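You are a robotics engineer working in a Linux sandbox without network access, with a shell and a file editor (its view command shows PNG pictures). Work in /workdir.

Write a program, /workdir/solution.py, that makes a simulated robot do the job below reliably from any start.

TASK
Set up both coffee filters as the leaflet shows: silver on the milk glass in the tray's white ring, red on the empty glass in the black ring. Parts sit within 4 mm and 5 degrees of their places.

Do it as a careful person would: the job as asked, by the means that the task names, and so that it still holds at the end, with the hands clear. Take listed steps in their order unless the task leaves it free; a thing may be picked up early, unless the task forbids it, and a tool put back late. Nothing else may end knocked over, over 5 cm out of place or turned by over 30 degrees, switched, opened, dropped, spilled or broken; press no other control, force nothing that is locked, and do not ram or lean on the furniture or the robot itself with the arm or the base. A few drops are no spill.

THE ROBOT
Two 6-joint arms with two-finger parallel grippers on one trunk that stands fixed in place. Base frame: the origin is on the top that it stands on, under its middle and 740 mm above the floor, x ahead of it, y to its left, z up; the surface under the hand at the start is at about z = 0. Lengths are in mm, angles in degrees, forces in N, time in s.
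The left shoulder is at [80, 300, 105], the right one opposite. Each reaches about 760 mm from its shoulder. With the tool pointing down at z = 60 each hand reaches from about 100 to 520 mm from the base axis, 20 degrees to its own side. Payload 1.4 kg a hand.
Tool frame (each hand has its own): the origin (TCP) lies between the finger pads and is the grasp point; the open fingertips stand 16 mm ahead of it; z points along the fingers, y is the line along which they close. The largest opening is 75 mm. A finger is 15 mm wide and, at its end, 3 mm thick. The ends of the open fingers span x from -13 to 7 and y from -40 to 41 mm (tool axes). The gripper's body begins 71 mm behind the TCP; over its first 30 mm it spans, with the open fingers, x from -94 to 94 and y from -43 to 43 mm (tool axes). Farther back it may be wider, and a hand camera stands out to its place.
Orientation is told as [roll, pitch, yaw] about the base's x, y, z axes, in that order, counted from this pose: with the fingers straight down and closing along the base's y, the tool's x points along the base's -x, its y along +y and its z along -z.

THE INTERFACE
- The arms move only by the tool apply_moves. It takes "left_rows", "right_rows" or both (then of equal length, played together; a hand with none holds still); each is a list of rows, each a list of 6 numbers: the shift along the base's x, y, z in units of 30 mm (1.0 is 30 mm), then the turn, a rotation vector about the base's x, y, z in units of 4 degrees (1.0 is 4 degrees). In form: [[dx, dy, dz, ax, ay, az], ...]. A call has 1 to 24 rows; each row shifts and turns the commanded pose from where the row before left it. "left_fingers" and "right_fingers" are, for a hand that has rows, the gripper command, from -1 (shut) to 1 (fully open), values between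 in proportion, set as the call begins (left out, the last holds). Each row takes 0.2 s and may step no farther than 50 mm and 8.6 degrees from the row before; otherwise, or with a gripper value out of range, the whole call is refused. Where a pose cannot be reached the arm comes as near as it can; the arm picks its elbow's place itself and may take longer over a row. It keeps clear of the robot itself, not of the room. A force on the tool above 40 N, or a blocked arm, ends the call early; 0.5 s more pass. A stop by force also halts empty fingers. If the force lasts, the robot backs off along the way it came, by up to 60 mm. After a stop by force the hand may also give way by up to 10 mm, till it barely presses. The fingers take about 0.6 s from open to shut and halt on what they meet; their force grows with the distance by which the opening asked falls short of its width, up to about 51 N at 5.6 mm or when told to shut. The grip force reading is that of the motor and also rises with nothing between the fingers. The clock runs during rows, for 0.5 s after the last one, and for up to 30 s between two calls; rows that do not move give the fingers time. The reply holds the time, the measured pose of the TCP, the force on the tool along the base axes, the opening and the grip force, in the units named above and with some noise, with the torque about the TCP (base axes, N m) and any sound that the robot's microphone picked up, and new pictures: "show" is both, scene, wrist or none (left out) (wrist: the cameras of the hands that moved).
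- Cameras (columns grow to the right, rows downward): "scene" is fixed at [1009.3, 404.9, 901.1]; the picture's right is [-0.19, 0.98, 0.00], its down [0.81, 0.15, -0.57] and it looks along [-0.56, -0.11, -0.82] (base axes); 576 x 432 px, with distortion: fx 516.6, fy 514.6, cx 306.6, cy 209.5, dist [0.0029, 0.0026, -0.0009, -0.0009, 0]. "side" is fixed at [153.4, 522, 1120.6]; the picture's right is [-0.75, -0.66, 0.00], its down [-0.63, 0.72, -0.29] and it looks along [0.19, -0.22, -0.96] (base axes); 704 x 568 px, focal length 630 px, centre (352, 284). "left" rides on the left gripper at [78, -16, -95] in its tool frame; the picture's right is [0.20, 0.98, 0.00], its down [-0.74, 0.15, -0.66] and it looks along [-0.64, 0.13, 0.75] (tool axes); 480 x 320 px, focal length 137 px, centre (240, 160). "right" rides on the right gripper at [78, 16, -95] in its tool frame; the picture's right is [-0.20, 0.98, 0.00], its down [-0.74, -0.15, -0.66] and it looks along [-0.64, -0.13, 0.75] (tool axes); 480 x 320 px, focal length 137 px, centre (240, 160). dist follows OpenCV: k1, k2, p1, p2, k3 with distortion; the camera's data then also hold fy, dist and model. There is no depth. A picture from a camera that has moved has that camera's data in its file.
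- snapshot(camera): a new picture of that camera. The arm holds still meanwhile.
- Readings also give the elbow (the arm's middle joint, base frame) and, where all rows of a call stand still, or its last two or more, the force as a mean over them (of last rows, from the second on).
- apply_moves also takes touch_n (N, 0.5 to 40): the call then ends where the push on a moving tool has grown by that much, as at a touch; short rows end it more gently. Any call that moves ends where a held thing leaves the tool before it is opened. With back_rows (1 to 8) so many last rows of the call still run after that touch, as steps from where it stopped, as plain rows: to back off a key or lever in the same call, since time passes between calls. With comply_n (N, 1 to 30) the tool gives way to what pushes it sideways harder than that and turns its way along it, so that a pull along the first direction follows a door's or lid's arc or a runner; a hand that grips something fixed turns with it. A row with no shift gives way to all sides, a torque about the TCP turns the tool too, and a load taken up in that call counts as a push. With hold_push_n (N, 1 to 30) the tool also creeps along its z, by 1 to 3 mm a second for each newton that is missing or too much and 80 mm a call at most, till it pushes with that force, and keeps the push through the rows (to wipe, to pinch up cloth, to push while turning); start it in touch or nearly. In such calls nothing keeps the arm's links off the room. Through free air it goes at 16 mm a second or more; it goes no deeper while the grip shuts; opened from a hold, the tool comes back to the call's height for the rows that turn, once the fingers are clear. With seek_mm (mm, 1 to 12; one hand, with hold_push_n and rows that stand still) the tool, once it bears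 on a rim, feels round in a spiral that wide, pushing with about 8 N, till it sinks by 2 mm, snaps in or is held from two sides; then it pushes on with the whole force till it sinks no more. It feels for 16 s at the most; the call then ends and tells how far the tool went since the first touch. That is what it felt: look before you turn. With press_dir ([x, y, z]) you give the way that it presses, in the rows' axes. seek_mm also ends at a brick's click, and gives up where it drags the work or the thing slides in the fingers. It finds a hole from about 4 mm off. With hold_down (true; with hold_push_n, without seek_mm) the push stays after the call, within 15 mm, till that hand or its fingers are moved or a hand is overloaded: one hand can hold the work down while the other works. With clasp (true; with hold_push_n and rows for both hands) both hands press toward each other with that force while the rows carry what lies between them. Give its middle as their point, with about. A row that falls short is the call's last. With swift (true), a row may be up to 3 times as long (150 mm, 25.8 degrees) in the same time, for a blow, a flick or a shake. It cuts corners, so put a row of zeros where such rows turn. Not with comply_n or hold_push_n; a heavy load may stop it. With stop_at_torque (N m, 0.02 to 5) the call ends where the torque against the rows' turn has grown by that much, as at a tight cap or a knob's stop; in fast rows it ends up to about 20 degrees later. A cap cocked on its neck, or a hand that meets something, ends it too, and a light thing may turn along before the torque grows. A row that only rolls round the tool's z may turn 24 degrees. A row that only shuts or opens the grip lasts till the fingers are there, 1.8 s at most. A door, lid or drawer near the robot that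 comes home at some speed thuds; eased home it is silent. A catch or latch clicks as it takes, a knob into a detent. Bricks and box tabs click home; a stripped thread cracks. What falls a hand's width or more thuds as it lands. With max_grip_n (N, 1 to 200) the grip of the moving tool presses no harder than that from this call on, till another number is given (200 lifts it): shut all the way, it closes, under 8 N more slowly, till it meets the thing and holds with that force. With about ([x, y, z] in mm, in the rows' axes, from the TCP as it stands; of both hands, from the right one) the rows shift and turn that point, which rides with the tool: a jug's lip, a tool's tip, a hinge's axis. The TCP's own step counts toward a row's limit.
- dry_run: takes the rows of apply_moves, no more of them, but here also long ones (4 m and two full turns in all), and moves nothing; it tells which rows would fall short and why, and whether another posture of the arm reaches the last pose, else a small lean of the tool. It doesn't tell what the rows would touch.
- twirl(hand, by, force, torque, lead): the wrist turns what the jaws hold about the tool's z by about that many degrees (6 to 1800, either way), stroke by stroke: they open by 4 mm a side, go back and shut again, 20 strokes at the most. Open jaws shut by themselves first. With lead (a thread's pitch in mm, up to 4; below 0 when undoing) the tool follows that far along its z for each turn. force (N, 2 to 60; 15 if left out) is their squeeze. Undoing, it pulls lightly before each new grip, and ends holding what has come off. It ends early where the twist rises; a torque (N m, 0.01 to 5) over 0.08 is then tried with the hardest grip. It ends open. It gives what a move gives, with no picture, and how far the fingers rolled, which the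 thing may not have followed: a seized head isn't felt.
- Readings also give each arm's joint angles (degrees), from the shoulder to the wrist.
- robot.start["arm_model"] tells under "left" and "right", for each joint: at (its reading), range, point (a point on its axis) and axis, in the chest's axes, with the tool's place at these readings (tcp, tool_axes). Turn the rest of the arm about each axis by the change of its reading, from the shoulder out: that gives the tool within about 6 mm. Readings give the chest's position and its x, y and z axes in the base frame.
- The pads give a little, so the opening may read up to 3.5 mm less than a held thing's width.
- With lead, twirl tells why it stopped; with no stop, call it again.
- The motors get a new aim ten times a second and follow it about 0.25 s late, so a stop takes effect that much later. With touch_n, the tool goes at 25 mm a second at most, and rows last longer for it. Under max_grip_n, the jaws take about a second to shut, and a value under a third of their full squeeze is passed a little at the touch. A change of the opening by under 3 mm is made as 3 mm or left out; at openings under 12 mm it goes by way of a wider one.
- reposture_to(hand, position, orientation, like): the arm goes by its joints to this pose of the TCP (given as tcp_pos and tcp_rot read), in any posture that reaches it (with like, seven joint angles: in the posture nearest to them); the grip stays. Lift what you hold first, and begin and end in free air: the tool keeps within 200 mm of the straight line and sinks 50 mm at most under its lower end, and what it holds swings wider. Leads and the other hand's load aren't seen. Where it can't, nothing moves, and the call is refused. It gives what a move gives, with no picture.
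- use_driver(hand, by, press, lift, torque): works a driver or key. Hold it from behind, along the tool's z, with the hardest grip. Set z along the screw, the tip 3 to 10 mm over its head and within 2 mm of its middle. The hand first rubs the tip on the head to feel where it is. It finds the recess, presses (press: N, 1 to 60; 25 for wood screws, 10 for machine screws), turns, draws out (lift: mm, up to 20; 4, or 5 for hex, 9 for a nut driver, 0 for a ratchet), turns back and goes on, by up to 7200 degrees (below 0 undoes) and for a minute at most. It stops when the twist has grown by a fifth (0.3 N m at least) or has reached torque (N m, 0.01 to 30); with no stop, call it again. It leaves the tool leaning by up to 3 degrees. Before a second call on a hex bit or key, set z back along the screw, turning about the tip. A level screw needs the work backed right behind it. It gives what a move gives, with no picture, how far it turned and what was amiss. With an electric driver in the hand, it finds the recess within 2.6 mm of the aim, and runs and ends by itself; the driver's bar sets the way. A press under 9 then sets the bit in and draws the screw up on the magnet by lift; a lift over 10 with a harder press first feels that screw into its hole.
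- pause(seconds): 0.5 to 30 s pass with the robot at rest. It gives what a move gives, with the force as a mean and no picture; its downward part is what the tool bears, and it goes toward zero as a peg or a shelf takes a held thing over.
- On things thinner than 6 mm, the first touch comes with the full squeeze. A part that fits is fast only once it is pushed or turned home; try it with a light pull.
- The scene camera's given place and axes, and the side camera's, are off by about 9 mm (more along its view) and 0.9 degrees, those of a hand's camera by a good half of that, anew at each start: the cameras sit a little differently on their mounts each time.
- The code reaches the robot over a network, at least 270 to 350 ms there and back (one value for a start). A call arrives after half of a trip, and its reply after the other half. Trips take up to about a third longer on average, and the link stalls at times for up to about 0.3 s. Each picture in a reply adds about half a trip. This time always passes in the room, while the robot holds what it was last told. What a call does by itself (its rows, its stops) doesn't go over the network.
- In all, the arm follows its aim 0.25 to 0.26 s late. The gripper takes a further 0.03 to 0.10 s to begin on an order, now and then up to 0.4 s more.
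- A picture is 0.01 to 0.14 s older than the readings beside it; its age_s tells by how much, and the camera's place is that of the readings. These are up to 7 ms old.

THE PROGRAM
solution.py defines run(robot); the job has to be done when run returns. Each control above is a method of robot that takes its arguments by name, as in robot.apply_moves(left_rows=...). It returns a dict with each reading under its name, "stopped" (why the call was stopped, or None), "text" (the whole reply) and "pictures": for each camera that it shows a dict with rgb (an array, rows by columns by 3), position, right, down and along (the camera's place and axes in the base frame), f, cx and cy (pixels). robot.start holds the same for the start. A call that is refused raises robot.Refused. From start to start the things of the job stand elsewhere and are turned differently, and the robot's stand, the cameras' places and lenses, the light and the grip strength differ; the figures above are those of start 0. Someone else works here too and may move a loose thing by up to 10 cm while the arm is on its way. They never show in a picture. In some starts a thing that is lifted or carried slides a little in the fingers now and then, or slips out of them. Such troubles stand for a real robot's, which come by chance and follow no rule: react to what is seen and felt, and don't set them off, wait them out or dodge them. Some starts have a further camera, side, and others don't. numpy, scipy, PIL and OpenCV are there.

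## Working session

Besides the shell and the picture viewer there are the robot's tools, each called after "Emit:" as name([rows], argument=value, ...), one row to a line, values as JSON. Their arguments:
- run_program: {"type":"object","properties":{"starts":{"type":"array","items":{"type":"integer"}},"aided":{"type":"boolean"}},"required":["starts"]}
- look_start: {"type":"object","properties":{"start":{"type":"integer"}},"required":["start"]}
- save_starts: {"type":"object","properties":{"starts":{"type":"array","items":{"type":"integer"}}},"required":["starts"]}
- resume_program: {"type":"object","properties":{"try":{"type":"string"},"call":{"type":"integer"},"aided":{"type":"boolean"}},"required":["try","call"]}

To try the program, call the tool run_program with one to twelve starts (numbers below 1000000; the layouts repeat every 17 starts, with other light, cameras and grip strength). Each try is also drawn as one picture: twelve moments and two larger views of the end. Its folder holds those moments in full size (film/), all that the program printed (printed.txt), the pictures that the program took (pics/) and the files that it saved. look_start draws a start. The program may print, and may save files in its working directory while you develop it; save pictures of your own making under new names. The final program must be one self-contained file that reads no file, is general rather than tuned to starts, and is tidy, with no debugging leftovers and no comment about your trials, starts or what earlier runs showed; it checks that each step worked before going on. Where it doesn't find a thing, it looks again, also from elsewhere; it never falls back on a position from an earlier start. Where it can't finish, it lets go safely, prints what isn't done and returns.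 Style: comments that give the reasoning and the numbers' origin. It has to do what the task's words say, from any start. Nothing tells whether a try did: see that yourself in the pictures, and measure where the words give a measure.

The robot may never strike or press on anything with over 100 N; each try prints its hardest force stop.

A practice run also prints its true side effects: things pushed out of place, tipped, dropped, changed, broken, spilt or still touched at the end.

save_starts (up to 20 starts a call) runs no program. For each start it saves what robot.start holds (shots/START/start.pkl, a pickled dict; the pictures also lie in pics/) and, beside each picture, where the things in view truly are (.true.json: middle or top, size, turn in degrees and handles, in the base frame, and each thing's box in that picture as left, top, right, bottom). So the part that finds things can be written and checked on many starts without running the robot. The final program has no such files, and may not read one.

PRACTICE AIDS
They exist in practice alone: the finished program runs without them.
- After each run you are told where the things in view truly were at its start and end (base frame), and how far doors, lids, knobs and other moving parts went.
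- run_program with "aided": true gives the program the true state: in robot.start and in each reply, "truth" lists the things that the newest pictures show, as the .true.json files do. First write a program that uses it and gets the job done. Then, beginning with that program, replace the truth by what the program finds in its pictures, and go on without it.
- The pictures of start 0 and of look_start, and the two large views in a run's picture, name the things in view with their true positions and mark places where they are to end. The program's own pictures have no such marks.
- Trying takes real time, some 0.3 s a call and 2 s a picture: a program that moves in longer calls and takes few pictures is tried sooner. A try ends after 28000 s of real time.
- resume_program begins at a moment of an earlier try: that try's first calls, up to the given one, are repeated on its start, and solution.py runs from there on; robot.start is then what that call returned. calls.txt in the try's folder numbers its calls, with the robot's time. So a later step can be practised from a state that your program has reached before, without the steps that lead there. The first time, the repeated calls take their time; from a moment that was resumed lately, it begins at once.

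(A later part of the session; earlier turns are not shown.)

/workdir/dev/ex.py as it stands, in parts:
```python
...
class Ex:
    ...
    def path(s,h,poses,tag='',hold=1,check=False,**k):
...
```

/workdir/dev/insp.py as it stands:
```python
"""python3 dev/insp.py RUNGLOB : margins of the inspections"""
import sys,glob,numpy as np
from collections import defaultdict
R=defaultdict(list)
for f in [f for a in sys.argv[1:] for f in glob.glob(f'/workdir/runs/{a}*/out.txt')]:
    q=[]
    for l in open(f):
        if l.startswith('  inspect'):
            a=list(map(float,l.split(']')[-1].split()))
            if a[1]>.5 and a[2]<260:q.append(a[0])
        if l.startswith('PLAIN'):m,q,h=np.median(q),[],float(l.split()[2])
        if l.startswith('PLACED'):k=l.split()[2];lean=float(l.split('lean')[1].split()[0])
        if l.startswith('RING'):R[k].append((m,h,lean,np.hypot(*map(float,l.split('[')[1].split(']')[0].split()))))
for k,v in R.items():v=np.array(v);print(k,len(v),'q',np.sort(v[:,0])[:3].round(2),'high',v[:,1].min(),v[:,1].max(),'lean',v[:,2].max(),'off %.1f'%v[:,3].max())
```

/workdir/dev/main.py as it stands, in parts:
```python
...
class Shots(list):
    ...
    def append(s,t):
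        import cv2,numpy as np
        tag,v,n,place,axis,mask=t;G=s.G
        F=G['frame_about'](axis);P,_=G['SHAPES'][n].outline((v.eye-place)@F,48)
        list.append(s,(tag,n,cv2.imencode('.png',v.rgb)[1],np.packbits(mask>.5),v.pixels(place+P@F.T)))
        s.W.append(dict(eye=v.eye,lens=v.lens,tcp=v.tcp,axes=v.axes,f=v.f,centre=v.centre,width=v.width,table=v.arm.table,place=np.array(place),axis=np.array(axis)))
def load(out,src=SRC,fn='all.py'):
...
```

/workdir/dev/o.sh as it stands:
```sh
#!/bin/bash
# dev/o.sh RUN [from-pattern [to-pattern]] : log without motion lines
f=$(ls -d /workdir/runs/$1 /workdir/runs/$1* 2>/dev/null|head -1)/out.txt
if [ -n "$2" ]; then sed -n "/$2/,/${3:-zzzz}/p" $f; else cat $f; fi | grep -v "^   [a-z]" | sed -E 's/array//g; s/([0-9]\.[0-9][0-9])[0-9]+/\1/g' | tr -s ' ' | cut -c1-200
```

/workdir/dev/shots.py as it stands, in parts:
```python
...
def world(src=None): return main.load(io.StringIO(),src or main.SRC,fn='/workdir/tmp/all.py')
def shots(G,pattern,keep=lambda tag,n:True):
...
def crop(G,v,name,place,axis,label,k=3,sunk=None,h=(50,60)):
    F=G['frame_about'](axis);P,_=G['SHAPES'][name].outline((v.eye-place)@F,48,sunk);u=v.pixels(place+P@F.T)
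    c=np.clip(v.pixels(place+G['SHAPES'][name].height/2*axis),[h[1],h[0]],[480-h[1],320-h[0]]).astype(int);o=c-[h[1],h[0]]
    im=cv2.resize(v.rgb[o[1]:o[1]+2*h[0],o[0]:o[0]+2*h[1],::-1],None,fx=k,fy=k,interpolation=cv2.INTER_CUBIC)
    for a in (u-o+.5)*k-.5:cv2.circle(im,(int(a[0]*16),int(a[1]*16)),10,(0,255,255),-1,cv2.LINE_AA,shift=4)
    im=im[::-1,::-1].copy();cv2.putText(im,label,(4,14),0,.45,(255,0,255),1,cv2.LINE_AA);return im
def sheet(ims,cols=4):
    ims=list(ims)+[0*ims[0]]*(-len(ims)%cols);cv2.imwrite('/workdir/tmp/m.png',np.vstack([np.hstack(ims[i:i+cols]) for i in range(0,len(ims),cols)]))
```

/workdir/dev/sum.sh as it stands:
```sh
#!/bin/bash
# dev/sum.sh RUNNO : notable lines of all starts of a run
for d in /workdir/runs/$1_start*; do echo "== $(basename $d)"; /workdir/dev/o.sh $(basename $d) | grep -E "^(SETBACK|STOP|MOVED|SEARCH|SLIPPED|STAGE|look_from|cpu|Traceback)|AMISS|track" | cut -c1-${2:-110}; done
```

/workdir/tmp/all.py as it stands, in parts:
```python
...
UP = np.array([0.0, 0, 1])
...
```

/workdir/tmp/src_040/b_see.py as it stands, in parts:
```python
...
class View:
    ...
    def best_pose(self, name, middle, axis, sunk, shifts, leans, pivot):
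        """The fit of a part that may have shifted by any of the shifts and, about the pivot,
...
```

Emit:
run_program(starts=[2009,2011,2012,2013,2014,2015], aided=true)

```text
start 2009: the program ran to its end; ended at 1987 s after 738 calls; force stops 0; side effects: none; picture: runs/042_start2009/film.png
truly, at the start (base frame, mm): coffee tray middle [322.0, -267.0, 10.0], turned 146.0 degrees; milk glass middle [125.0, -496.0, 41.0], turned 87.0 degrees; silver filter saucer middle [568.0, 124.0, 9.0], turned 9.0 degrees; silver filter chamber middle [310.0, -33.0, 26.0], turned 74.0 degrees; silver filter tamper middle [526.0, -578.0, 19.0], turned 48.0 degrees; silver filter lid middle [315.0, 134.0, 16.0], turned 10.0 degrees; empty glass middle [133.0, 41.0, 41.0], turned -13.0 degrees; red filter saucer middle [263.0, -512.0, 9.0], turned -103.0 degrees; red filter chamber middle [377.0, -465.0, 26.0], turned 18.0 degrees; red filter tamper middle [187.0, -52.0, 19.0], turned -58.0 degrees; red filter lid middle [233.0, -704.0, 16.0], turned -153.0 degrees
truly, at the end (base frame, mm): coffee tray middle [322.0, -267.0, 10.0], turned 146.0 degrees; milk glass middle [373.0, -301.0, 50.0], turned 179.0 degrees; silver filter saucer middle [373.0, -302.0, 93.0], turned -42.0 degrees; silver filter chamber middle [373.0, -301.0, 119.0], turned 6.0 degrees; silver filter tamper middle [372.0, -302.0, 128.0], turned 89.0 degrees; silver filter lid middle [373.0, -302.0, 154.0], turned -52.0 degrees; empty glass middle [271.0, -233.0, 50.0], turned -34.0 degrees; red filter saucer middle [271.0, -232.0, 93.0], turned 2.0 degrees; red filter chamber middle [270.0, -232.0, 119.0], turned 94.0 degrees; red filter tamper middle [270.0, -233.0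, 128.0], turned -124.0 degrees; red filter lid middle [269.0, -232.0, 154.0], turned -47.0 degrees
Both filters are set up.

start 2011: the program ran to its end; ended at 2017 s after 751 calls; force stops 0; side effects: none; picture: runs/042_start2011/film.png
truly, at the start (base frame, mm): coffee tray middle [309.0, -215.0, 10.0], turned -118.0 degrees; milk glass middle [518.0, -235.0, 41.0], turned 79.0 degrees; silver filter saucer middle [234.0, -6.0, 9.0], turned -138.0 degrees; silver filter chamber middle [135.0, 27.0, 26.0], turned 47.0 degrees; silver filter tamper middle [445.0, -370.0, 19.0], turned 150.0 degrees; silver filter lid middle [71.0, 110.0, 16.0], turned 157.0 degrees; empty glass middle [145.0, -99.0, 41.0], turned -177.0 degrees; red filter saucer middle [418.0, -547.0, 9.0], turned -106.0 degrees; red filter chamber middle [760.0, -339.0, 26.0], turned 178.0 degrees; red filter tamper middle [263.0, 176.0, 19.0], turned -64.0 degrees; red filter lid middle [630.0, -381.0, 16.0], turned 104.0 degrees; leaflet middle [584.0, -27.0, 133.0], turned -35.0 degrees
truly, at the end (base frame, mm): coffee tray middle [309.0, -215.0, 10.0], turned -118.0 degrees; milk glass middle [338.0, -159.0, 50.0], turned 105.0 degrees; silver filter saucer middle [338.0, -159.0, 93.0], turned -140.0 degrees; silver filter chamber middle [338.0, -159.0, 119.0], turned 36.0 degrees; silver filter tamper middle [339.0, -158.0, 128.0], turned 170.0 degrees; silver filter lid middle [337.0, -160.0, 154.0], turned 65.0 degrees; empty glass middle [280.0, -270.0, 50.0], turned 121.0 degrees; red filter saucer middle [280.0, -270.0, 93.0], turned -93.0 degrees; red filter chamber middle [280.0, -270.0, 119.0], turned -152.0 degrees; red filter tamper middle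 [280.0, -272.0, 128.0], turned -175.0 degrees; red filter lid middle [280.0, -270.0, 154.0], turned 100.0 degrees
Both filters are set up.

start 2012: the program ran to its end; ended at 2187 s after 778 calls; force stops 0; side effects: none; picture: runs/042_start2012/film.png
truly, at the start (base frame, mm): coffee tray middle [256.0, -10.0, 10.0], turned -94.0 degrees; milk glass middle [509.0, -235.0, 41.0], turned -12.0 degrees; silver filter saucer middle [108.0, 94.0, 9.0], turned -14.0 degrees; silver filter chamber middle [226.0, 392.0, 26.0], turned -111.0 degrees; silver filter tamper middle [165.0, -189.0, 19.0], turned -88.0 degrees; silver filter lid middle [398.0, 145.0, 16.0], turned -116.0 degrees; empty glass middle [269.0, 232.0, 41.0], turned 74.0 degrees; red filter saucer middle [231.0, -376.0, 9.0], turned 93.0 degrees; red filter chamber middle [401.0, -160.0, 26.0], turned 116.0 degrees; red filter tamper middle [319.0, 361.0, 19.0], turned 150.0 degrees; red filter lid middle [478.0, -499.0, 16.0], turned -132.0 degrees; leaflet middle [610.0, 101.0, 133.0], turned -94.0 degrees
truly, at the end (base frame, mm): coffee tray middle [256.0, -10.0, 10.0], turned -94.0 degrees; milk glass middle [259.0, 51.0, 50.0], turned 92.0 degrees; silver filter saucer middle [260.0, 51.0, 93.0], turned 32.0 degrees; silver filter chamber middle [261.0, 51.0, 119.0], turned -169.0 degrees; silver filter tamper middle [260.0, 51.0, 128.0], turned -38.0 degrees; silver filter lid middle [261.0, 51.0, 154.0], turned -151.0 degrees; empty glass middle [252.0, -73.0, 50.0], turned 17.0 degrees; red filter saucer middle [252.0, -72.0, 93.0], turned 157.0 degrees; red filter chamber middle [251.0, -71.0, 119.0], turned 159.0 degrees; red filter tamper middle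 [251.0, -73.0, 128.0], turned 74.0 degrees; red filter lid middle [251.0, -72.0, 154.0], turned -75.0 degrees
Setback: the milk glass has not gone into the white ring.
Both filters are set up.

start 2013: the program ran to its end; ended at 1893 s after 664 calls; force stops 0; side effects: none; picture: runs/042_start2013/film.png
truly, at the start (base frame, mm): coffee tray middle [256.0, 165.0, 10.0], turned -100.0 degrees; milk glass middle [378.0, -67.0, 41.0], turned -105.0 degrees; silver filter saucer middle [96.0, 491.0, 9.0], turned 70.0 degrees; silver filter chamber middle [328.0, 426.0, 26.0], turned 16.0 degrees; silver filter tamper middle [195.0, -224.0, 19.0], turned 96.0 degrees; silver filter lid middle [411.0, 262.0, 16.0], turned -93.0 degrees; empty glass middle [416.0, 155.0, 41.0], turned -77.0 degrees; red filter saucer middle [214.0, -83.0, 9.0], turned -56.0 degrees; red filter chamber middle [491.0, -284.0, 26.0], turned 26.0 degrees; red filter tamper middle [177.0, 377.0, 19.0], turned -14.0 degrees; red filter lid middle [286.0, -306.0, 16.0], turned -106.0 degrees; leaflet middle [618.0, 235.0, 133.0], turned -87.0 degrees
truly, at the end (base frame, mm): coffee tray middle [256.0, 165.0, 10.0], turned -100.0 degrees; milk glass middle [266.0, 225.0, 50.0], turned -55.0 degrees; silver filter saucer middle [265.0, 225.0, 93.0], turned -52.0 degrees; silver filter chamber middle [266.0, 225.0, 119.0], turned -30.0 degrees; silver filter tamper middle [267.0, 226.0, 128.0], turned -140.0 degrees; silver filter lid middle [266.0, 226.0, 154.0], turned -78.0 degrees; empty glass middle [245.0, 103.0, 50.0], turned -102.0 degrees; red filter saucer middle [244.0, 103.0, 93.0], turned -36.0 degrees; red filter chamber middle [243.0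, 103.0, 119.0], turned 78.0 degrees; red filter tamper middle [243.0, 103.0, 128.0], turned -138.0 degrees; red filter lid middle [243.0, 103.0, 154.0], turned -19.0 degrees
Both filters are set up.

start 2014: the program ran to its end; ended at 1930 s after 702 calls; force stops 0; side effects: none; picture: runs/042_start2014/film.png
truly, at the start (base frame, mm): coffee tray middle [333.0, 257.0, 10.0], turned -23.0 degrees; milk glass middle [56.0, 145.0, 41.0], turned 168.0 degrees; silver filter saucer middle [477.0, 385.0, 9.0], turned -105.0 degrees; silver filter chamber middle [667.0, 224.0, 26.0], turned 121.0 degrees; silver filter tamper middle [257.0, -77.0, 19.0], turned 129.0 degrees; silver filter lid middle [434.0, 524.0, 16.0], turned 144.0 degrees; empty glass middle [697.0, 458.0, 41.0], turned -123.0 degrees; red filter saucer middle [421.0, 22.0, 9.0], turned 101.0 degrees; red filter chamber middle [19.0, -121.0, 26.0], turned -170.0 degrees; red filter tamper middle [551.0, 159.0, 19.0], turned 79.0 degrees; red filter lid middle [180.0, -9.0, 16.0], turned -7.0 degrees; leaflet middle [652.0, -44.0, 133.0], turned -129.0 degrees
truly, at the end (base frame, mm): coffee tray middle [333.0, 257.0, 10.0], turned -23.0 degrees; milk glass middle [275.0, 281.0, 50.0], turned -128.0 degrees; silver filter saucer middle [275.0, 281.0, 93.0], turned -101.0 degrees; silver filter chamber middle [276.0, 282.0, 119.0], turned 172.0 degrees; silver filter tamper middle [276.0, 281.0, 128.0], turned -150.0 degrees; silver filter lid middle [276.0, 282.0, 154.0], turned 110.0 degrees; empty glass middle [390.0, 231.0, 50.0], turned -148.0 degrees; red filter saucer middle [389.0, 232.0, 93.0], turned 126.0 degrees; red filter chamber middle [389.0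, 232.0, 119.0], turned -27.0 degrees; red filter tamper middle [388.0, 231.0, 128.0], turned 68.0 degrees; red filter lid middle [389.0, 232.0, 154.0], turned 59.0 degrees
Both filters are set up.

start 2015: the program ran to its end; ended at 1828 s after 663 calls; force stops 0; side effects: none; picture: runs/042_start2015/film.png
truly, at the start (base frame, mm): coffee tray middle [345.0, -255.0, 10.0], turned 107.0 degrees; milk glass middle [129.0, -417.0, 41.0], turned -75.0 degrees; silver filter saucer middle [242.0, -43.0, 9.0], turned -78.0 degrees; silver filter chamber middle [475.0, -4.0, 26.0], turned 84.0 degrees; silver filter tamper middle [138.0, -105.0, 19.0], turned -114.0 degrees; silver filter lid middle [234.0, 290.0, 16.0], turned -176.0 degrees; empty glass middle [421.0, 294.0, 41.0], turned 15.0 degrees; red filter saucer middle [255.0, -631.0, 9.0], turned -18.0 degrees; red filter chamber middle [274.0, -502.0, 26.0], turned -168.0 degrees; red filter tamper middle [91.0, 144.0, 19.0], turned -76.0 degrees; red filter lid middle [397.0, -478.0, 16.0], turned -37.0 degrees; leaflet middle [645.0, -60.0, 133.0], turned -91.0 degrees
truly, at the end (base frame, mm): coffee tray middle [345.0, -255.0, 10.0], turned 107.0 degrees; milk glass middle [363.0, -314.0, 50.0], turned 24.0 degrees; silver filter saucer middle [363.0, -314.0, 93.0], turned -134.0 degrees; silver filter chamber middle [364.0, -313.0, 119.0], turned 55.0 degrees; silver filter tamper middle [364.0, -314.0, 128.0], turned -173.0 degrees; silver filter lid middle [363.0, -313.0, 154.0], turned 108.0 degrees; empty glass middle [326.0, -196.0, 50.0], turned -56.0 degrees; red filter saucer middle [326.0, -196.0, 93.0], turned 53.0 degrees; red filter chamber middle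 [326.0, -195.0, 119.0], turned -102.0 degrees; red filter tamper middle [326.0, -194.0, 128.0], turned -60.0 degrees; red filter lid middle [327.0, -195.0, 154.0], turned 3.0 degrees
Both filters are set up.
```

```bash
cd /workdir; echo "[]" > tmp/force.txt; dev/sum.sh 042 130; python3 dev/insp.py 042; grep -c FORCED runs/042*/out.txt; grep -n -B40 -A12 SETBACK runs/042_start2012/out.txt | grep -v "pulse" | cut -c1-190 | tail -45
```

```text
== 042_start2009
STAGE silver saucer [ 400. -125. 0.] 32.42 [ 54.02 53.22 48.68 54.08 103.47 32.48]
STAGE silver tamper [300. -50. 0.] 57.35 [ 44.08 3.13 123.34 24.51 86.83 -3.71]
cpu 112.56 MB 413
== 042_start2011
STAGE red chamber [ 525. -475. 0.] 40.96 [-28.2 19.17 118.24 -17.16 64.75 -9.98]
 track milk glass w 56.5 [ -1.1 -18.9 15.3] lean [0.02 5.69 0. ] 0.71 0.79 -> [ 0. -0.57 -24.22]
RING [-1.64 2.22] AMISS
RING [-0.51 2.7 ] AMISS
RING [-1.25 2.33] AMISS
STAGE red tamper [225. 0. 0.] 63.55 [ 59.99 17.39 101.26 49.63 87.24 -1.69]
cpu 107.95 MB 380
== 042_start2012
 track milk glass w 56.0 [ -2.91 -16.97 8.81] lean [-0.18 3.32 0.05] 0.51 0.75 -> [ -0.17 -2.88 -19.23]
SETBACK milk glass 351.2 the milk glass has not gone into the white ring
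STAGE milk glass [ 510.96 -241.45 0. ] 64.06 [ 7.32 36.2 67.38 60.09 89.98 8.84]
 track empty glass w 54.4 [0.05 2.14 0.2 ] lean [-0.33 -0.46 0.06] 0.7 0.55 -> [ 0.25 -0.11 2.42]
MOVED silver lid [402.03 142.33 0.19] [349.03 218.2 -0. ] 0.93 1.0
cpu 118.81 MB 414
== 042_start2013
RING [-1.62 -1.58] AMISS
STAGE silver tamper [400. 25. 0.] 75.96 [43.25 49.21 51.6 68.75 89.99 -1.77]
cpu 116.61 MB 414
== 042_start2014
STAGE silver chamber [300. 25. 0.] 38.83 [ 53.54 -1.06 135.17 3.46 101.12 10.71]
STAGE empty glass [350. 575. 0.] 40.31 [-46.71 -1.2 136.15 -8.24 81.16 -8.92]
STAGE red tamper [300. 75. 0.] 78.13 [ 44.37 5.45 117.19 38.14 91.17 0.82]
cpu 115.74 MB 381
== 042_start2015
STAGE red lid [ 400. -500. 0.] 58.21 [-30.92 28.85 87.65 52.14 90.45 0.79]
cpu 115.04 MB 413
glass 24 q [0.62 0.65 0.66] high -0.74 0.81 lean 1.16 off 2.2
saucer 25 q [0.64 0.65 0.66] high -0.94 0.86 lean 0.94 off 2.8
chamber 24 q [0.73 0.73 0.76] high -0.28 1.22 lean 0.58 off 2.6
tamper 12 q [0.71 0.79 0.79] high -1.55 1.48 lean 4.63 off 3.1
lid 30 q [0.82 0.84 0.86] high -0.22 0.86 lean 0.82 off 2.9
runs/042_start2009/out.txt:8
runs/042_start2011/out.txt:6
runs/042_start2012/out.txt:8
runs/042_start2013/out.txt:7
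runs/042_start2014/out.txt:8
runs/042_start2015/out.txt:8
93-   glide left 13 miss [ 0.07 -0.05 -0.06  0.05  0.02 -0.1 ] mm [ 0.01 -0.31  0.41]
94-   route right 1
95-   glide right 15 miss [ 0.03  0.08  0.11  0.58 -0.84  0.23] mm [-1.    3.6  -1.62]
96-   glide right 17 miss [-0.03 -0.44  1.13 -0.83  0.09 -0.01] mm [-0.35 -0.52 -1.67]
97-  locate milk glass [ 511.4  -241.65   -0.02] [-2.13  0.08  2.39] 0.74 1.0 -> [-0.23 -0.25  0.11]
98-   glide right 5 miss [ 0.04  0.17  0.37 -0.23  0.07  0.05] mm [-0.75  0.04 -2.99]
99-  locate milk glass [ 510.99 -241.48    0.04] [-1.89 -0.47  1.47] 0.78 0.89 -> [-0.29 -0.77  0.19]
100-   glide right 3 miss [-0.03  0.11 -0.    0.02  0.01 -0.  ] mm [-0.14 -0.25 -0.85]
101-  lowered [-0.13  0.35 -0.83]
102-  trimmed [-0.13  0.35 -0.83]
103-  shut 54.4
104-  held [-0.85  0.4  -0.61] bias [ 0.05  0.55 -0.09] 0.71 0.64
105-   glide right 3 miss [ 0.05 -0.25  0.09 -0.12 -0.01 -0.01] mm [0.24 0.45 1.57]
106-   glide right 5 miss [ 0.07 -0.31  0.77 -0.45 -0.    0.19] mm [-0.86  0.58 -1.08]
107-   match [0 0] 1.0
108-   route right 2
109-   glide right 13 miss [ 0.05  0.37 -0.3   0.46 -0.4   0.22] mm [-1.32  1.08 -0.88]
110-   glide right 13 miss [ 0.07  0.13  0.32 -0.03 -0.23  0.04] mm [-1.65 -0.44 -2.26]
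111-   match [-21  -2] 3.46
112-  track milk glass w 56.0 [ -2.91 -16.97   8.81] lean [-0.18  3.32  0.05] 0.51 0.75 -> [ -0.17  -2.88 -19.23]
113-   route right 1
114-   glide right 4 miss [-0.12  0.04  0.01  0.01 -0.16  0.14] mm [ 0.17 -0.2  -0.29]
115-   match [0 0] 1.0
116-  locate white ring [263.55  50.51   9.25] [-1.8  -2.15  4.54] 0.96 0.56 -> [-0.27 -0.19  0.07]
117-   glide right 3 miss [ 0.14 -0.01  0.42 -0.03  0.21  0.14] mm [-1.27 -1.19 -2.08]
125-   match [0 0] 1.0
129-   glide right 3 miss [ 0.11 -0.51 -0.02  0.02  0.07 -0.  ] mm [-0.41  0.34  3.43]
131-   glide right 3 miss [ 0.05 -0.7  -0.01  0.03  0.06 -0.03] mm [-0.13  0.12  4.64]
132-  lowered [0.29 0.75 3.8 ]
133:SETBACK milk glass 351.2 the milk glass has not gone into the white ring
134-   glide right 4 miss [-0.11  0.19  0.04 -0.05 -0.19  0.03] mm [ 0.23  0.03 -1.35]
135-STAGE milk glass [ 510.96 -241.45    0.  ] 64.06 [ 7.32 36.2  67.38 60.09 89.98  8.84]
136-   route right 2
137-   glide right 16 miss [ 0.13 -0.16  0.54  0.14 -0.03 -0.08] mm [-2.38  0.08 -1.72]
138-   glide right 10 miss [ 0.1   0.02  0.53 -0.21 -0.1   0.05] mm [-1.05  0.95 -2.54]
139-   match [0 0] 1.0
140-   glide right 5 miss [ 0.02 -0.    0.37 -0.12 -0.07  0.06] mm [-1.06  0.23 -1.72]
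141-   match [0 0] 1.0
142-   glide right 3 miss [-0.02 -0.52 -0.12  0.18 -0.02  0.01] mm [ 0.01 -0.12  4.44]
143-   glide right 3 miss [-0.05 -0.82  0.04 -0.05  0.01  0.02] mm [ 0.48 -0.35  6.05]
144-  lowered [-1.54 -0.72  4.68]
145-   glide right 3 miss [ 0.06 -0.39  0.03 -0.08  0.01 -0.04] mm [0.2  0.43 2.86]
```

View /workdir/runs/042_start2012/film.png

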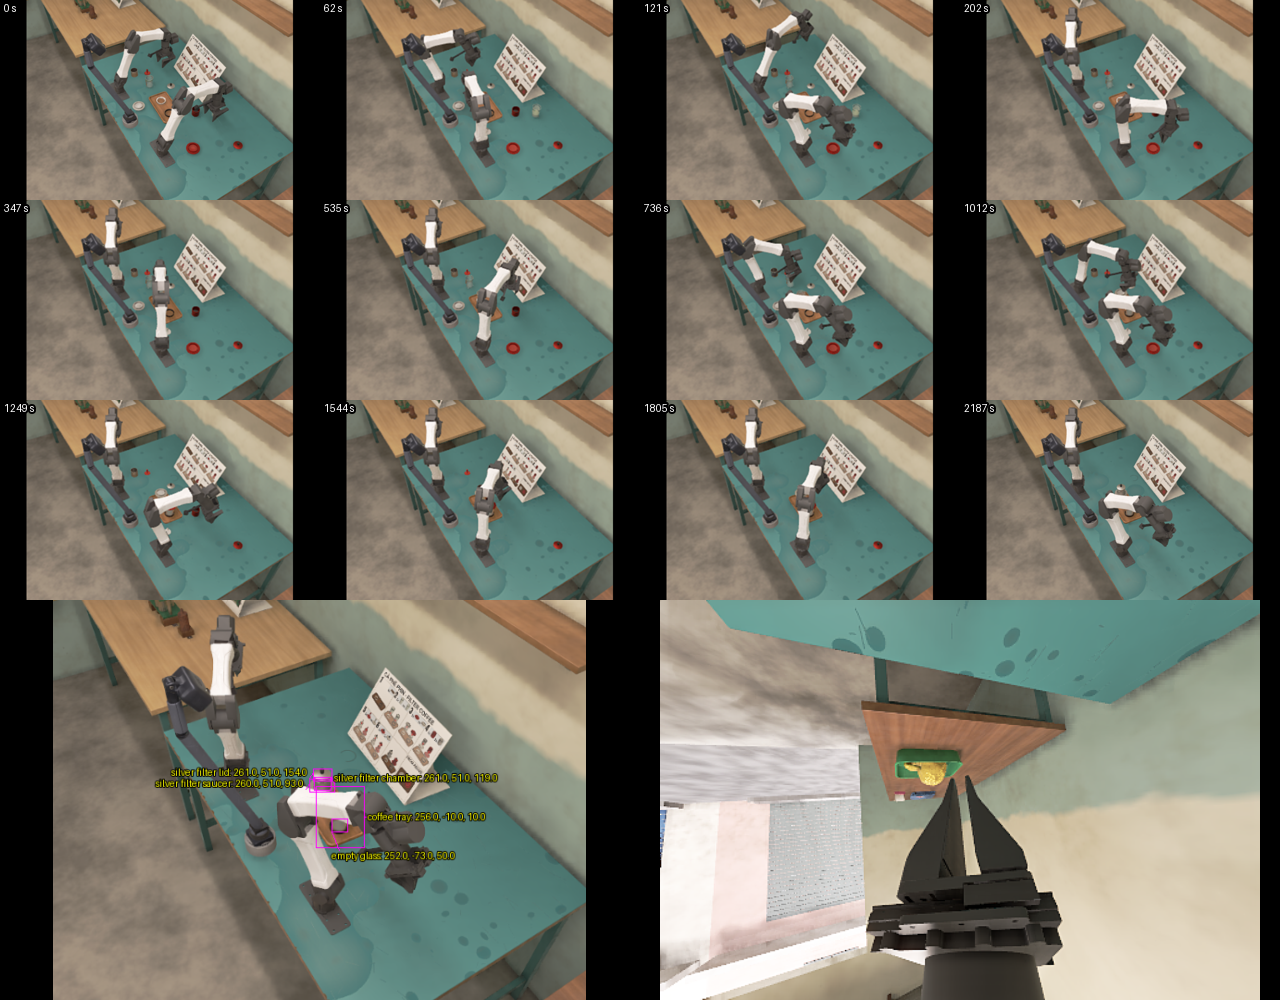

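```bash
cd /workdir; cat dev/show.py; python3 - <<'EOF'
import pickle
for r in ('042_start2011','042_start2012'):
    S=pickle.load(open(f'runs/{r}/shots.pkl','rb'))
    print(r,[(i,s[0],s[1]) for i,s in enumerate(S) if s[1] in('milk glass','white ring')][:22])
EOF
dev/o.sh 042_start2011 "CK milk" "CK red_saucer" | grep -E "track|PLACED|RING|FORCED|lowered|MOUNT|CK"
```

```text
"""python3 dev/show.py RUN i j k | a:b   -> tmp/m.png with crops of the logged shots"""
import sys,pickle,glob,cv2,numpy as np
run=sorted(glob.glob(f'/workdir/runs/{sys.argv[1]}*'))[0];S=pickle.load(open(run+'/shots.pkl','rb'))
if len(sys.argv)==2: print(' '.join(f'{i}:{t[0][:2]}-{t[1].split()[0][0]}{t[1].split()[1][:2]}' for i,t in enumerate(S)));sys.exit()
I=[]
for a in sys.argv[2:]: I+=list(range(*map(int,a.split(':')))) if ':' in a else [int(a)]
ims=[];k=3 if len(I)<=9 else 2
for i in I:
    if i>=len(S):break
    tag,n,rgb,mask,u=S[i]
    if rgb.ndim<3:rgb=cv2.imdecode(rgb,1);mask=np.unpackbits(mask).reshape(320,480)>0
    im=rgb[:,:,::-1].copy();im[~mask]=im[~mask]*.75+np.uint8([50,0,0])
    c=np.clip(np.median(u,0),[75,65],[405,255]).astype(int);o=c-[75,65]
    im=cv2.resize(im[o[1]:o[1]+130,o[0]:o[0]+150],None,fx=k,fy=k,interpolation=cv2.INTER_CUBIC)
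    for a in (u-o+.5)*k-.5:cv2.circle(im,(int(a[0]*16),int(a[1]*16)),8,(0,255,255),-1,cv2.LINE_AA,shift=4)
    im=im[::-1,::-1].copy();cv2.putText(im,f'{i} {tag} {n}',(4,14),0,.45,(255,0,255),1,cv2.LINE_AA);ims.append(im)
cols=3 if k==3 else 5;ims+=[0*ims[0]]*(-len(ims)%cols);cv2.imwrite('/workdir/tmp/m.png',np.vstack([np.hstack(ims[i:i+cols]) for i in range(0,len(ims),cols)]))
042_start2011 [(4, 'locate', 'milk glass'), (5, 'locate', 'milk glass'), (6, 'shut', 'milk glass'), (7, 'locate', 'white ring'), (8, 'entry', 'white ring'), (9, 'down', 'white ring'), (10, 'inspect', 'milk glass'), (11, 'inspect', 'milk glass'), (12, 'inspect', 'milk glass'), (13, 'inspect', 'milk glass'), (14, 'locate', 'milk glass'), (15, 'locate', 'milk glass'), (16, 'shut', 'milk glass'), (17, 'track', 'milk glass'), (18, 'locate', 'white ring'), (19, 'entry', 'white ring'), (20, 'down', 'white ring'), (21, 'inspect', 'milk glass'), (22, 'inspect', 'milk glass'), (23, 'inspect', 'milk glass'), (24, 'inspect', 'milk glass'), (48, 'locate', 'milk glass')]
042_start2012 [(0, 'locate', 'milk glass'), (1, 'locate', 'milk glass'), (2, 'shut', 'milk glass'), (3, 'track', 'milk glass'), (4, 'locate', 'white ring'), (5, 'entry', 'white ring'), (6, 'blocked', 'white ring'), (7, 'table', 'milk glass'), (8, 'locate', 'milk glass'), (9, 'locate', 'milk glass'), (10, 'shut', 'milk glass'), (11, 'locate', 'white ring'), (12, 'entry', 'white ring'), (13, 'down', 'white ring'), (14, 'inspect', 'milk glass'), (15, 'inspect', 'milk glass'), (16, 'inspect', 'milk glass'), (17, 'inspect', 'milk glass'), (18, 'locate', 'milk glass'), (19, 'locate', 'milk glass'), (20, 'shut', 'milk glass'), (21, 'locate', 'white ring')]
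CK milk_glass call 0
MOUNT red chamber 242.1 right tilt 60.0 0 gap 42.95 8.22 [-2.05 60.01 49.37 8.43 98.38 10.62]
 lowered [ 0.56 -0.22 0.29]
 lowered [-0.98 0.05 1.6 ]
MOUNT milk glass 321.0 right tilt 10 0 gap 68.84 1.06 [ 6.94 42.7 58.74 66.15 87.67 4. ]
 lowered [ 0.14 -0.52 2.22]
 lowered [ 0.52 -0.47 1.14]
 lowered [0.12 0.21 0.93]
PLACED milk glass base [ 0.47 -0.39] high 0.75 lean 0.1 4 True
RING [ 0.63 -0.42] 
FORCED milk glass
MOUNT milk glass 413.7 right tilt 10 0 gap 110.65 0.84 [ 25.71 7.33 107.57 52.77 87.41 3.79]
 lowered [-0.18 0.44 0.32]
 track milk glass w 56.5 [ -1.1 -18.9 15.3] lean [0.02 5.69 0. ] 0.71 0.79 -> [ 0. -0.57 -24.22]
 lowered [0.11 0.61 1.4 ]
 lowered [0.66 0.15 1.25]
PLACED milk glass base [-0.64 1.92] high -0.74 lean 0.21 4 True
RING [-0.52 1.77] 
CK empty_glass call 159
MOUNT empty glass 538.1 right tilt 10 0 gap 46.32 1.99 [ 67.56 -12.82 128.14 51.97 88.62 12.95]
 lowered [-0.83 -0.6 0.88]
 lowered [-0.69 0.16 -0.54]
 lowered [-0.44 0.23 1.12]
PLACED empty glass base [-0.41 -0.18] high 0.62 lean 0.31 4 True
RING [-0.35 -0.21] 
FORCED empty glass
MOUNT empty glass 643.0 right tilt 10 0 gap 35.4 2.27 [ 5.75 -12.28 126.24 54.12 89.39 12.93]
 lowered [-0.25 -1.11 0.73]
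 lowered [-0.32 -0.04 -0.64]
 lowered [-0.55 -0.12 0.91]
PLACED empty glass base [-0.41 -0.21] high 0.27 lean 0.39 4 True
RING [-0.45 -0.29] 
CK silver_saucer call 250
MOUNT silver saucer 737.1 right tilt 10 0 gap 35.7 2.07 [ 58.44 16.35 105.95 46.08 91.87 32.39]
 lowered [-0.61 0.18 0.82]
 lowered [-0.67 0.06 0.33]
PLACED silver saucer base [-0.81 0.39] high 0.07 lean 0.02 4 True
RING [-1.64 2.22] AMISS
MOUNT silver saucer 814.9 right tilt 10 0 gap 59.02 1.27 [26.26 6.65 98.81 62.23 87.4 3.68]
 lowered [-1.15 1.13 0.49]
 lowered [-0.5 0.08 0.51]
PLACED silver saucer base [0.2 0.71] high -0.34 lean 0.2 4 True
RING [-0.51 2.7 ] AMISS
MOUNT silver saucer 880.1 right tilt 10 0 gap 59.85 1.26 [26.24 6.92 98.56 62.2 87.4 3.7 ]
 lowered [-1. 0.38 0.98]
 lowered [0.19 0.8 0.35]
PLACED silver saucer base [-0.66 -0.25] high -0.56 lean 0.94 4 True
RING [-1.31 1.98] 
CK red_saucer call 332
```

```bash
cd /workdir; python3 dev/show.py 042_start2011 16 17 19 && cp tmp/m.png tmp/m1.png; python3 dev/show.py 042_start2012 2 3 5; python3 -c "
import cv2,numpy as np
cv2.imwrite('/workdir/tmp/m.png',np.vstack([cv2.imread('/workdir/tmp/m1.png'),cv2.imread('/workdir/tmp/m.png')]))"; grep -n "def best_pose" -A32 src/b_see.py; grep -n "def moved_since" -A32 src/b_see.py
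```

```text
286:    def best_pose(self, name, middle, axis, sunk, shifts, leans, pivot):
287-        """The fit of a part that may have shifted by any of the shifts and, about the pivot,
288-        turned by any of the leans (rotation vectors).  A smaller change is preferred a little."""
289-        shape, frame = SHAPES[name], frame_about(axis)
290-        points, tangents = shape.outline((self.eye - middle) @ frame + shape.middle * UP, 36, sunk)
291-        points, tangents = middle - pivot + (points - shape.middle * UP) @ frame.T, tangents @ frame.T
292-        turns, merits = Rotation.from_rotvec(leans, degrees=True).as_matrix(), []
293-        for turned in turns:
294-            pixels, normals = self.across(pivot + points @ turned.T + shifts[:, None], tangents @ turned.T)
295-            merits.append(self.agreement(pixels, normals)[0])
296-        merits = np.array(merits) - 0.004 * (norm(leans)[:, None] + norm(shifts))    # per degree and mm
297-        i, j = np.unravel_index(np.argmax(merits), merits.shape)
298-        middle, axis = pivot + turns[i] @ (middle - pivot) + shifts[j], turns[i] @ axis
299-        return self.fit(name, middle - shape.middle * axis, axis, sunk, lean=4, shift=4)
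300-
301-    def guesses(self, name, count=3):
302-        """The likeliest places for a part on all the table in view, up to 750 mm away, where the
303-        smallest part is still 8 pixels wide."""
304-        rows, columns = self.open.shape
305-        pixels = box_corners(np.arange(0, columns, 2), np.arange(0, rows, 2), [0])[:, :2]
306-        middle = SHAPES[name].middle
307-        places = self.ground(pixels, middle + (TRAY_FLOOR if name in RINGS else 0))
308-        places = places[self.busy(places) & (norm(places - self.eye) < 750)] - middle * UP
309-        scores, shares = self.scores(name, places)
310-        scores, found = scores * np.minimum(shares + 0.2, 1), []
311-        while len(found) < count and len(places) and scores.max() > 0.12:
312-            place = places[np.argmax(scores)]
313-            scores[norm(places - place) < 50] = 0
314-            found.append(self.best_near(name, place, 6))
315-        return found
316-
317-    def guessed(self, name):
318-        """The guesses, searched for once and then kept by their pixels as calibration improves."""
210:    def moved_since(self, earlier, held):
211-        """Whether the edges on a held part, which rides with the camera, have moved by a pixel or
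212-        more.  24 pixels are some 20 mm, about the length by which the pads overlap a part."""
213-        on_part = self.place().open - self.place(held).open
214-        pattern = (earlier.edges * on_part[..., None])[24:-24, 24:-24]
215-        match = cv2.matchTemplate(self.edges, pattern, cv2.TM_CCORR)
216-        log('   match', np.array(np.unravel_index(match.argmax(), match.shape)) - 24, match.max() / match[24, 24])  # DEV
217-        return match.max() > 1.1 * match[24, 24]     # a pixel's shift costs about a tenth of the match
218-
219-    def pixels(self, points):
220-        seen = (points - self.eye) @ self.lens.T
221-        return seen[..., :2] / np.maximum(seen[..., 2:], 1) * self.f + self.centre
222-
223-    def ground(self, pixels, height=0.0):
224-        """Where the rays of these pixels meet a level plane (far away if they do not)."""
225-        rays = np.c_[(pixels - self.centre) / self.f, np.ones(len(pixels))] @ self.lens
226-        return self.eye + rays * ((height - self.eye[2]) / np.minimum(rays[:, 2], -1e-3))[:, None]
227-
228-    def shows(self, points):
229-        return sample(self.open, self.pixels(points)[:, None])[:, 0] > 0.5
230-
231-    def busy(self, points):
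232-        """Whether these points show within 12 pixels or so of edges; bare table gives under 0.12."""
233-        return sample(cv2.blur(norm(self.edges), (25, 25)) * self.open, self.pixels(points)[:, None])[:, 0] > 0.12
234-
235-    def across(self, points, tangents):
236-        """Pixels of outline points, and the outline's normals there."""
237-        pixels = self.pixels(points)
238-        return pixels, unit(self.pixels(points + 0.5 * tangents) - pixels)[..., ::-1] * [-1, 1]
239-
240-    def agreement(self, pixels, normals):
241-        """How well the picture's edges follow outlines (0 to 1), and what share is in view.
242-        With less than 40 % in view an outline cannot get the full score."""
```

View /workdir/tmp/m.png

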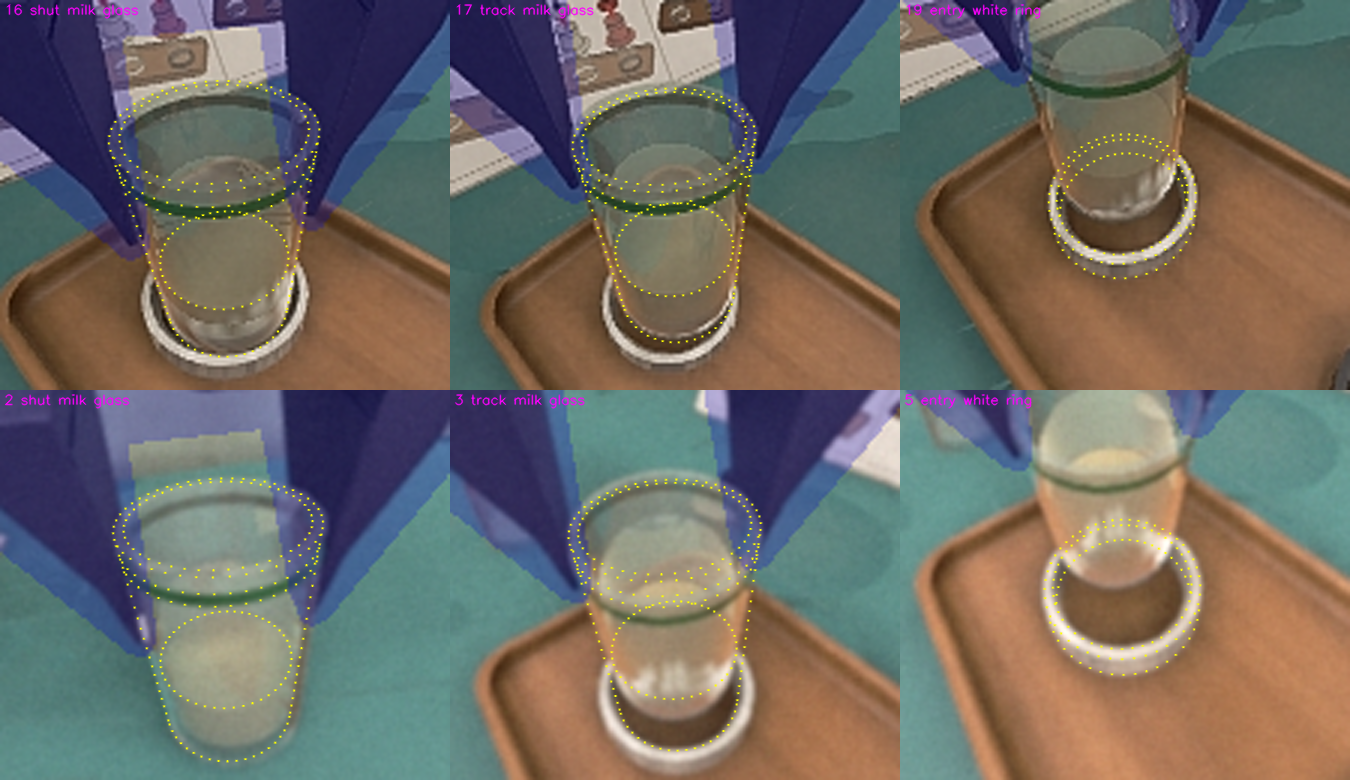

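```bash
cd /workdir; cat dev/shots.py; grep -h "track" runs/0[1-4]*/out.txt | grep -v -- "-> 0" | awk '{print}' | sed -E 's/ +/ /g' | grep -E -- "-> \[.* -?([3-9]|[0-9][0-9])\.[0-9]* *\]" | cut -c1-130 | tail -30; grep -h "SLIPPED" runs/*/out.txt | wc -l
```

```text
"""offline access to the logged shots of dev runs as Views"""
import sys,glob,pickle;sys.path.insert(0,'/workdir/dev')
import main,numpy as np,cv2,types,io
def world(src=None): return main.load(io.StringIO(),src or main.SRC,fn='/workdir/tmp/all.py')
def shots(G,pattern,keep=lambda tag,n:True):
    for run in sorted(glob.glob(f'/workdir/runs/{pattern}')):
        try: S=pickle.load(open(run+'/shots.pkl','rb'));W=pickle.load(open(run+'/views.pkl','rb'))
        except Exception: continue
        if not isinstance(W,list) or not W or not isinstance(W[0],dict) or len(W)!=len(S):continue
        for i,((tag,n,png,mask,u),w) in enumerate(zip(S,W)):
            if not keep(tag,n):continue
            v=G['View'].__new__(G['View']);v.rgb=cv2.imdecode(png,1);v.open=np.float32(np.unpackbits(mask).reshape(320,480));v.kept={}
            for k in('eye','lens','tcp','axes','f','centre','width'):setattr(v,k,w[k])
            v.develop(w['table']);yield types.SimpleNamespace(run=run.split('/')[-1],i=i,tag=tag,name=n,view=v,place=w['place'],axis=w['axis'])
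def crop(G,v,name,place,axis,label,k=3,sunk=None,h=(50,60)):
    F=G['frame_about'](axis);P,_=G['SHAPES'][name].outline((v.eye-place)@F,48,sunk);u=v.pixels(place+P@F.T)
    c=np.clip(v.pixels(place+G['SHAPES'][name].height/2*axis),[h[1],h[0]],[480-h[1],320-h[0]]).astype(int);o=c-[h[1],h[0]]
    im=cv2.resize(v.rgb[o[1]:o[1]+2*h[0],o[0]:o[0]+2*h[1],::-1],None,fx=k,fy=k,interpolation=cv2.INTER_CUBIC)
    for a in (u-o+.5)*k-.5:cv2.circle(im,(int(a[0]*16),int(a[1]*16)),10,(0,255,255),-1,cv2.LINE_AA,shift=4)
    im=im[::-1,::-1].copy();cv2.putText(im,label,(4,14),0,.45,(255,0,255),1,cv2.LINE_AA);return im
def sheet(ims,cols=4):
    ims=list(ims)+[0*ims[0]]*(-len(ims)%cols);cv2.imwrite('/workdir/tmp/m.png',np.vstack([np.hstack(ims[i:i+cols]) for i in range(0,len(ims),cols)]))
 track silver lid w 13.6 [-0.15 6.99 1.06] lean [-0.11 16.81 0.09] 0.78 0.68 -> [-1.16 -0.59 7.29]
 track red chamber w 50.7 [-0.6 -9.7 8.38] lean [ 1.37 1.88 -0.24] 0.93 0.77 -> [ -0.02 -0.25 -12.5 ]
 track silver chamber w 50.2 [-0.31 -9.75 8.21] lean [-1.9 -3.1 0.33] 0.75 0.75 -> [ 0.21 0.18 -12.78]
 track milk glass w 56.6 [ -0.37 -10.61 10.59] lean [ 0.6 0.2 -0.28] 0.77 0.76 -> [ 3.83 -0.35 -13.13]
 track milk glass w 56.2 [1.02 3.84 3.56] lean [ 0.41 -2.88 -0.2 ] 0.67 0.75 -> [2.32 0.63 3.64]
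 track milk glass w 54.3 [ 0.26 5.66 -3.83] lean [-0.43 -3.66 0.13] 0.59 0.62 -> [ 0.24 -0.28 6.34]
 track red chamber w 50.2 [ 0.09 -5.01 1.74] lean [-1.28 0.48 0.22] 0.87 0.66 -> [-0.49 0.85 -5.67]
 track silver saucer w 56.7 [-0.18 -3.15 2.44] lean [ 0.34 -0.07 -0.06] 0.74 0.77 -> [-0.08 -0.01 -4.02]
 track milk glass w 56.5 [ -1.1 -18.9 15.3] lean [0.02 5.69 0. ] 0.71 0.79 -> [ 0. -0.57 -24.22]
 track milk glass w 56.0 [ -2.91 -16.97 8.81] lean [-0.18 3.32 0.05] 0.51 0.75 -> [ -0.17 -2.88 -19.23]
0
```

```bash
cd /workdir; cat > tmp/t_slide.py <<'EOF'
import sys;sys.path.insert(0,'/workdir/dev')
from shots import *
G=world();UP=G['UP'];box=G['box_corners']
ims=[]
for run,(a,b) in (('042_start2011',(16,17)),('042_start2012',(2,3))):
    S={s.i:s for s in shots(G,run,lambda t,n:t in('shut','track') and n=='milk glass')}
    s0,s1=S[a],S[b];v0,v=s0.view,s1.view
    place=v.tcp+v.axes@((s0.place-v0.tcp)@v0.axes);axis=v.axes@(s0.axis@v0.axes)
    h=G['SHAPES']['milk glass'].middle;middle=place+h*axis;closing=v.axes[:,1];pads=v.tcp+v.axes@np.array([-4,0,-7.])
    for lo,xs,ln in ((-24,(-3,0,3),9),(-33,(-3,0,3),9),(-33,np.arange(-6,7,2),9),(-33,np.arange(-8,9,2),12)):
        shifts=box(xs,(-1,0,1),np.arange(lo,9))@np.array([np.cross(closing,UP),closing,UP])
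        leans=np.outer(np.arange(-ln,ln+1,3),closing)
        f=v.best_pose('milk glass',middle,axis,0,shifts,leans,pads)
        print(run,lo,len(xs),ln,((f.middle-middle)@np.array([np.cross(closing,UP),closing,UP]).T).round(1),G['Rotation'].align_vectors([f.axis],[axis])[0].as_rotvec(degrees=True)@v.axes,round(f.quality,2))
        ims.append(crop(G,v,'milk glass',f.place,f.axis,f'{lo} {len(xs)}',h=(60,55)))
sheet(ims)
EOF
python3 tmp/t_slide.py
```

```text
042_start2011 -24 3 9 [ -0.8  -0.3 -23.9] [-0.21  5.95  0.03] 0.71
042_start2011 -33 3 9 [ -0.8  -0.3 -23.9] [-0.21  5.95  0.03] 0.71
042_start2011 -33 7 9 [ -0.8  -0.3 -23.9] [-0.21  5.95  0.03] 0.71
042_start2011 -33 9 12 [ -0.8  -0.3 -23.9] [-0.21  5.95  0.03] 0.71
042_start2012 -24 3 9 [ -2.7  -1.1 -19.2] [-0.07  3.81 -0.04] 0.5
042_start2012 -33 3 9 [ -2.7  -1.1 -19.2] [-0.07  3.81 -0.04] 0.5
042_start2012 -33 7 9 [ -4.3  -1.9 -18.4] [-1.19  2.38  0.26] 0.49
042_start2012 -33 9 12 [ -4.3  -1.9 -18.4] [-1.19  2.38  0.26] 0.49
```

View /workdir/tmp/m.png

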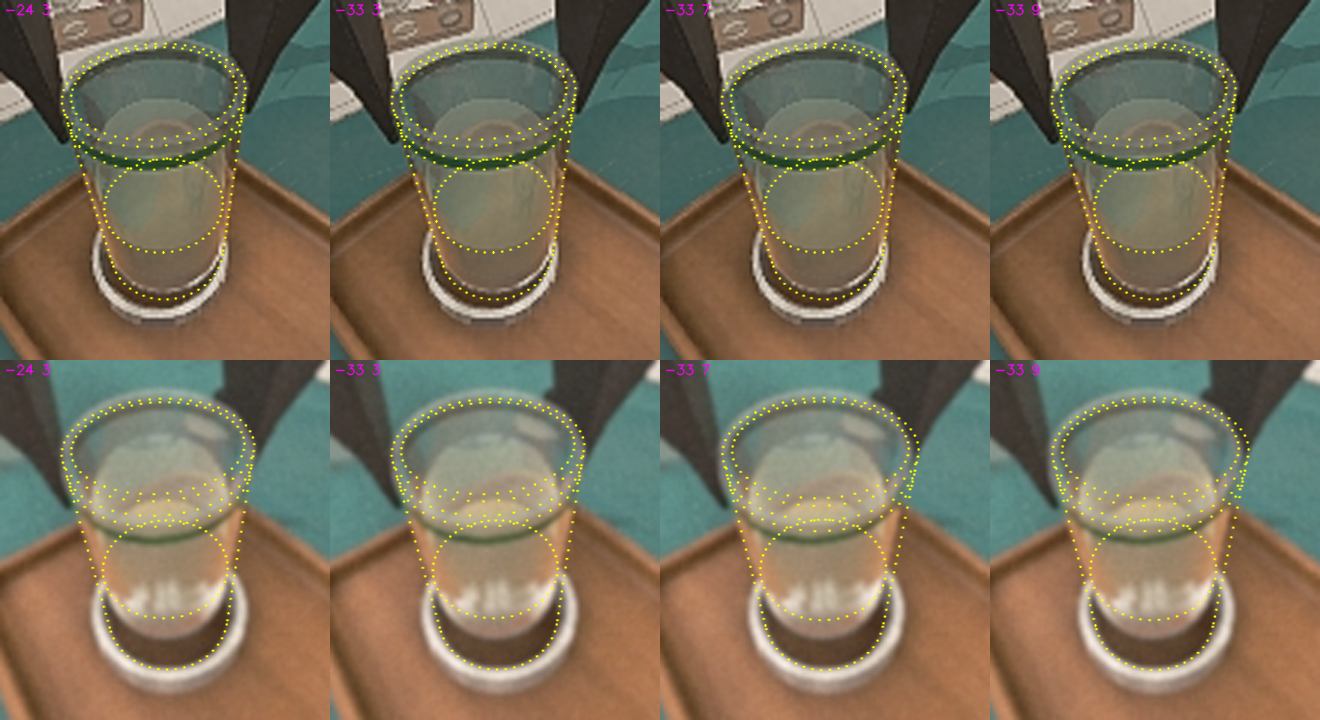

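```bash
cd /workdir; sed -i 's/for lo,xs,ln in .*/for lo,xs,ln in ((-24,(-3,0,3),9),(-30,(-3,0,3),18),(-30,(-3,0,3),27),(-30,np.arange(-9,10,3),27)):/' tmp/t_slide.py; time python3 tmp/t_slide.py
```

```text
042_start2011 -24 3 9 [ -0.8  -0.3 -23.9] [-0.21  5.95  0.03] 0.71
042_start2011 -30 3 18 [ -0.8  -0.3 -23.9] [-0.21  5.95  0.03] 0.71
042_start2011 -30 3 27 [ -0.8  -0.3 -23.9] [-0.21  5.95  0.03] 0.71
042_start2011 -30 7 27 [ -0.8  -0.3 -23.9] [-0.21  5.95  0.03] 0.71
042_start2012 -24 3 9 [ -2.7  -1.1 -19.2] [-0.07  3.81 -0.04] 0.5
042_start2012 -30 3 18 [ -2.7  -1.1 -19.2] [-0.07  3.81 -0.04] 0.5
042_start2012 -30 3 27 [ -2.7  -1.1 -19.2] [-0.07  3.81 -0.04] 0.5
042_start2012 -30 7 27 [ -2.7  -1.1 -19.2] [-0.07  3.81 -0.04] 0.5
real	0m1.679s
user	0m1.851s
sys	0m0.068s
```

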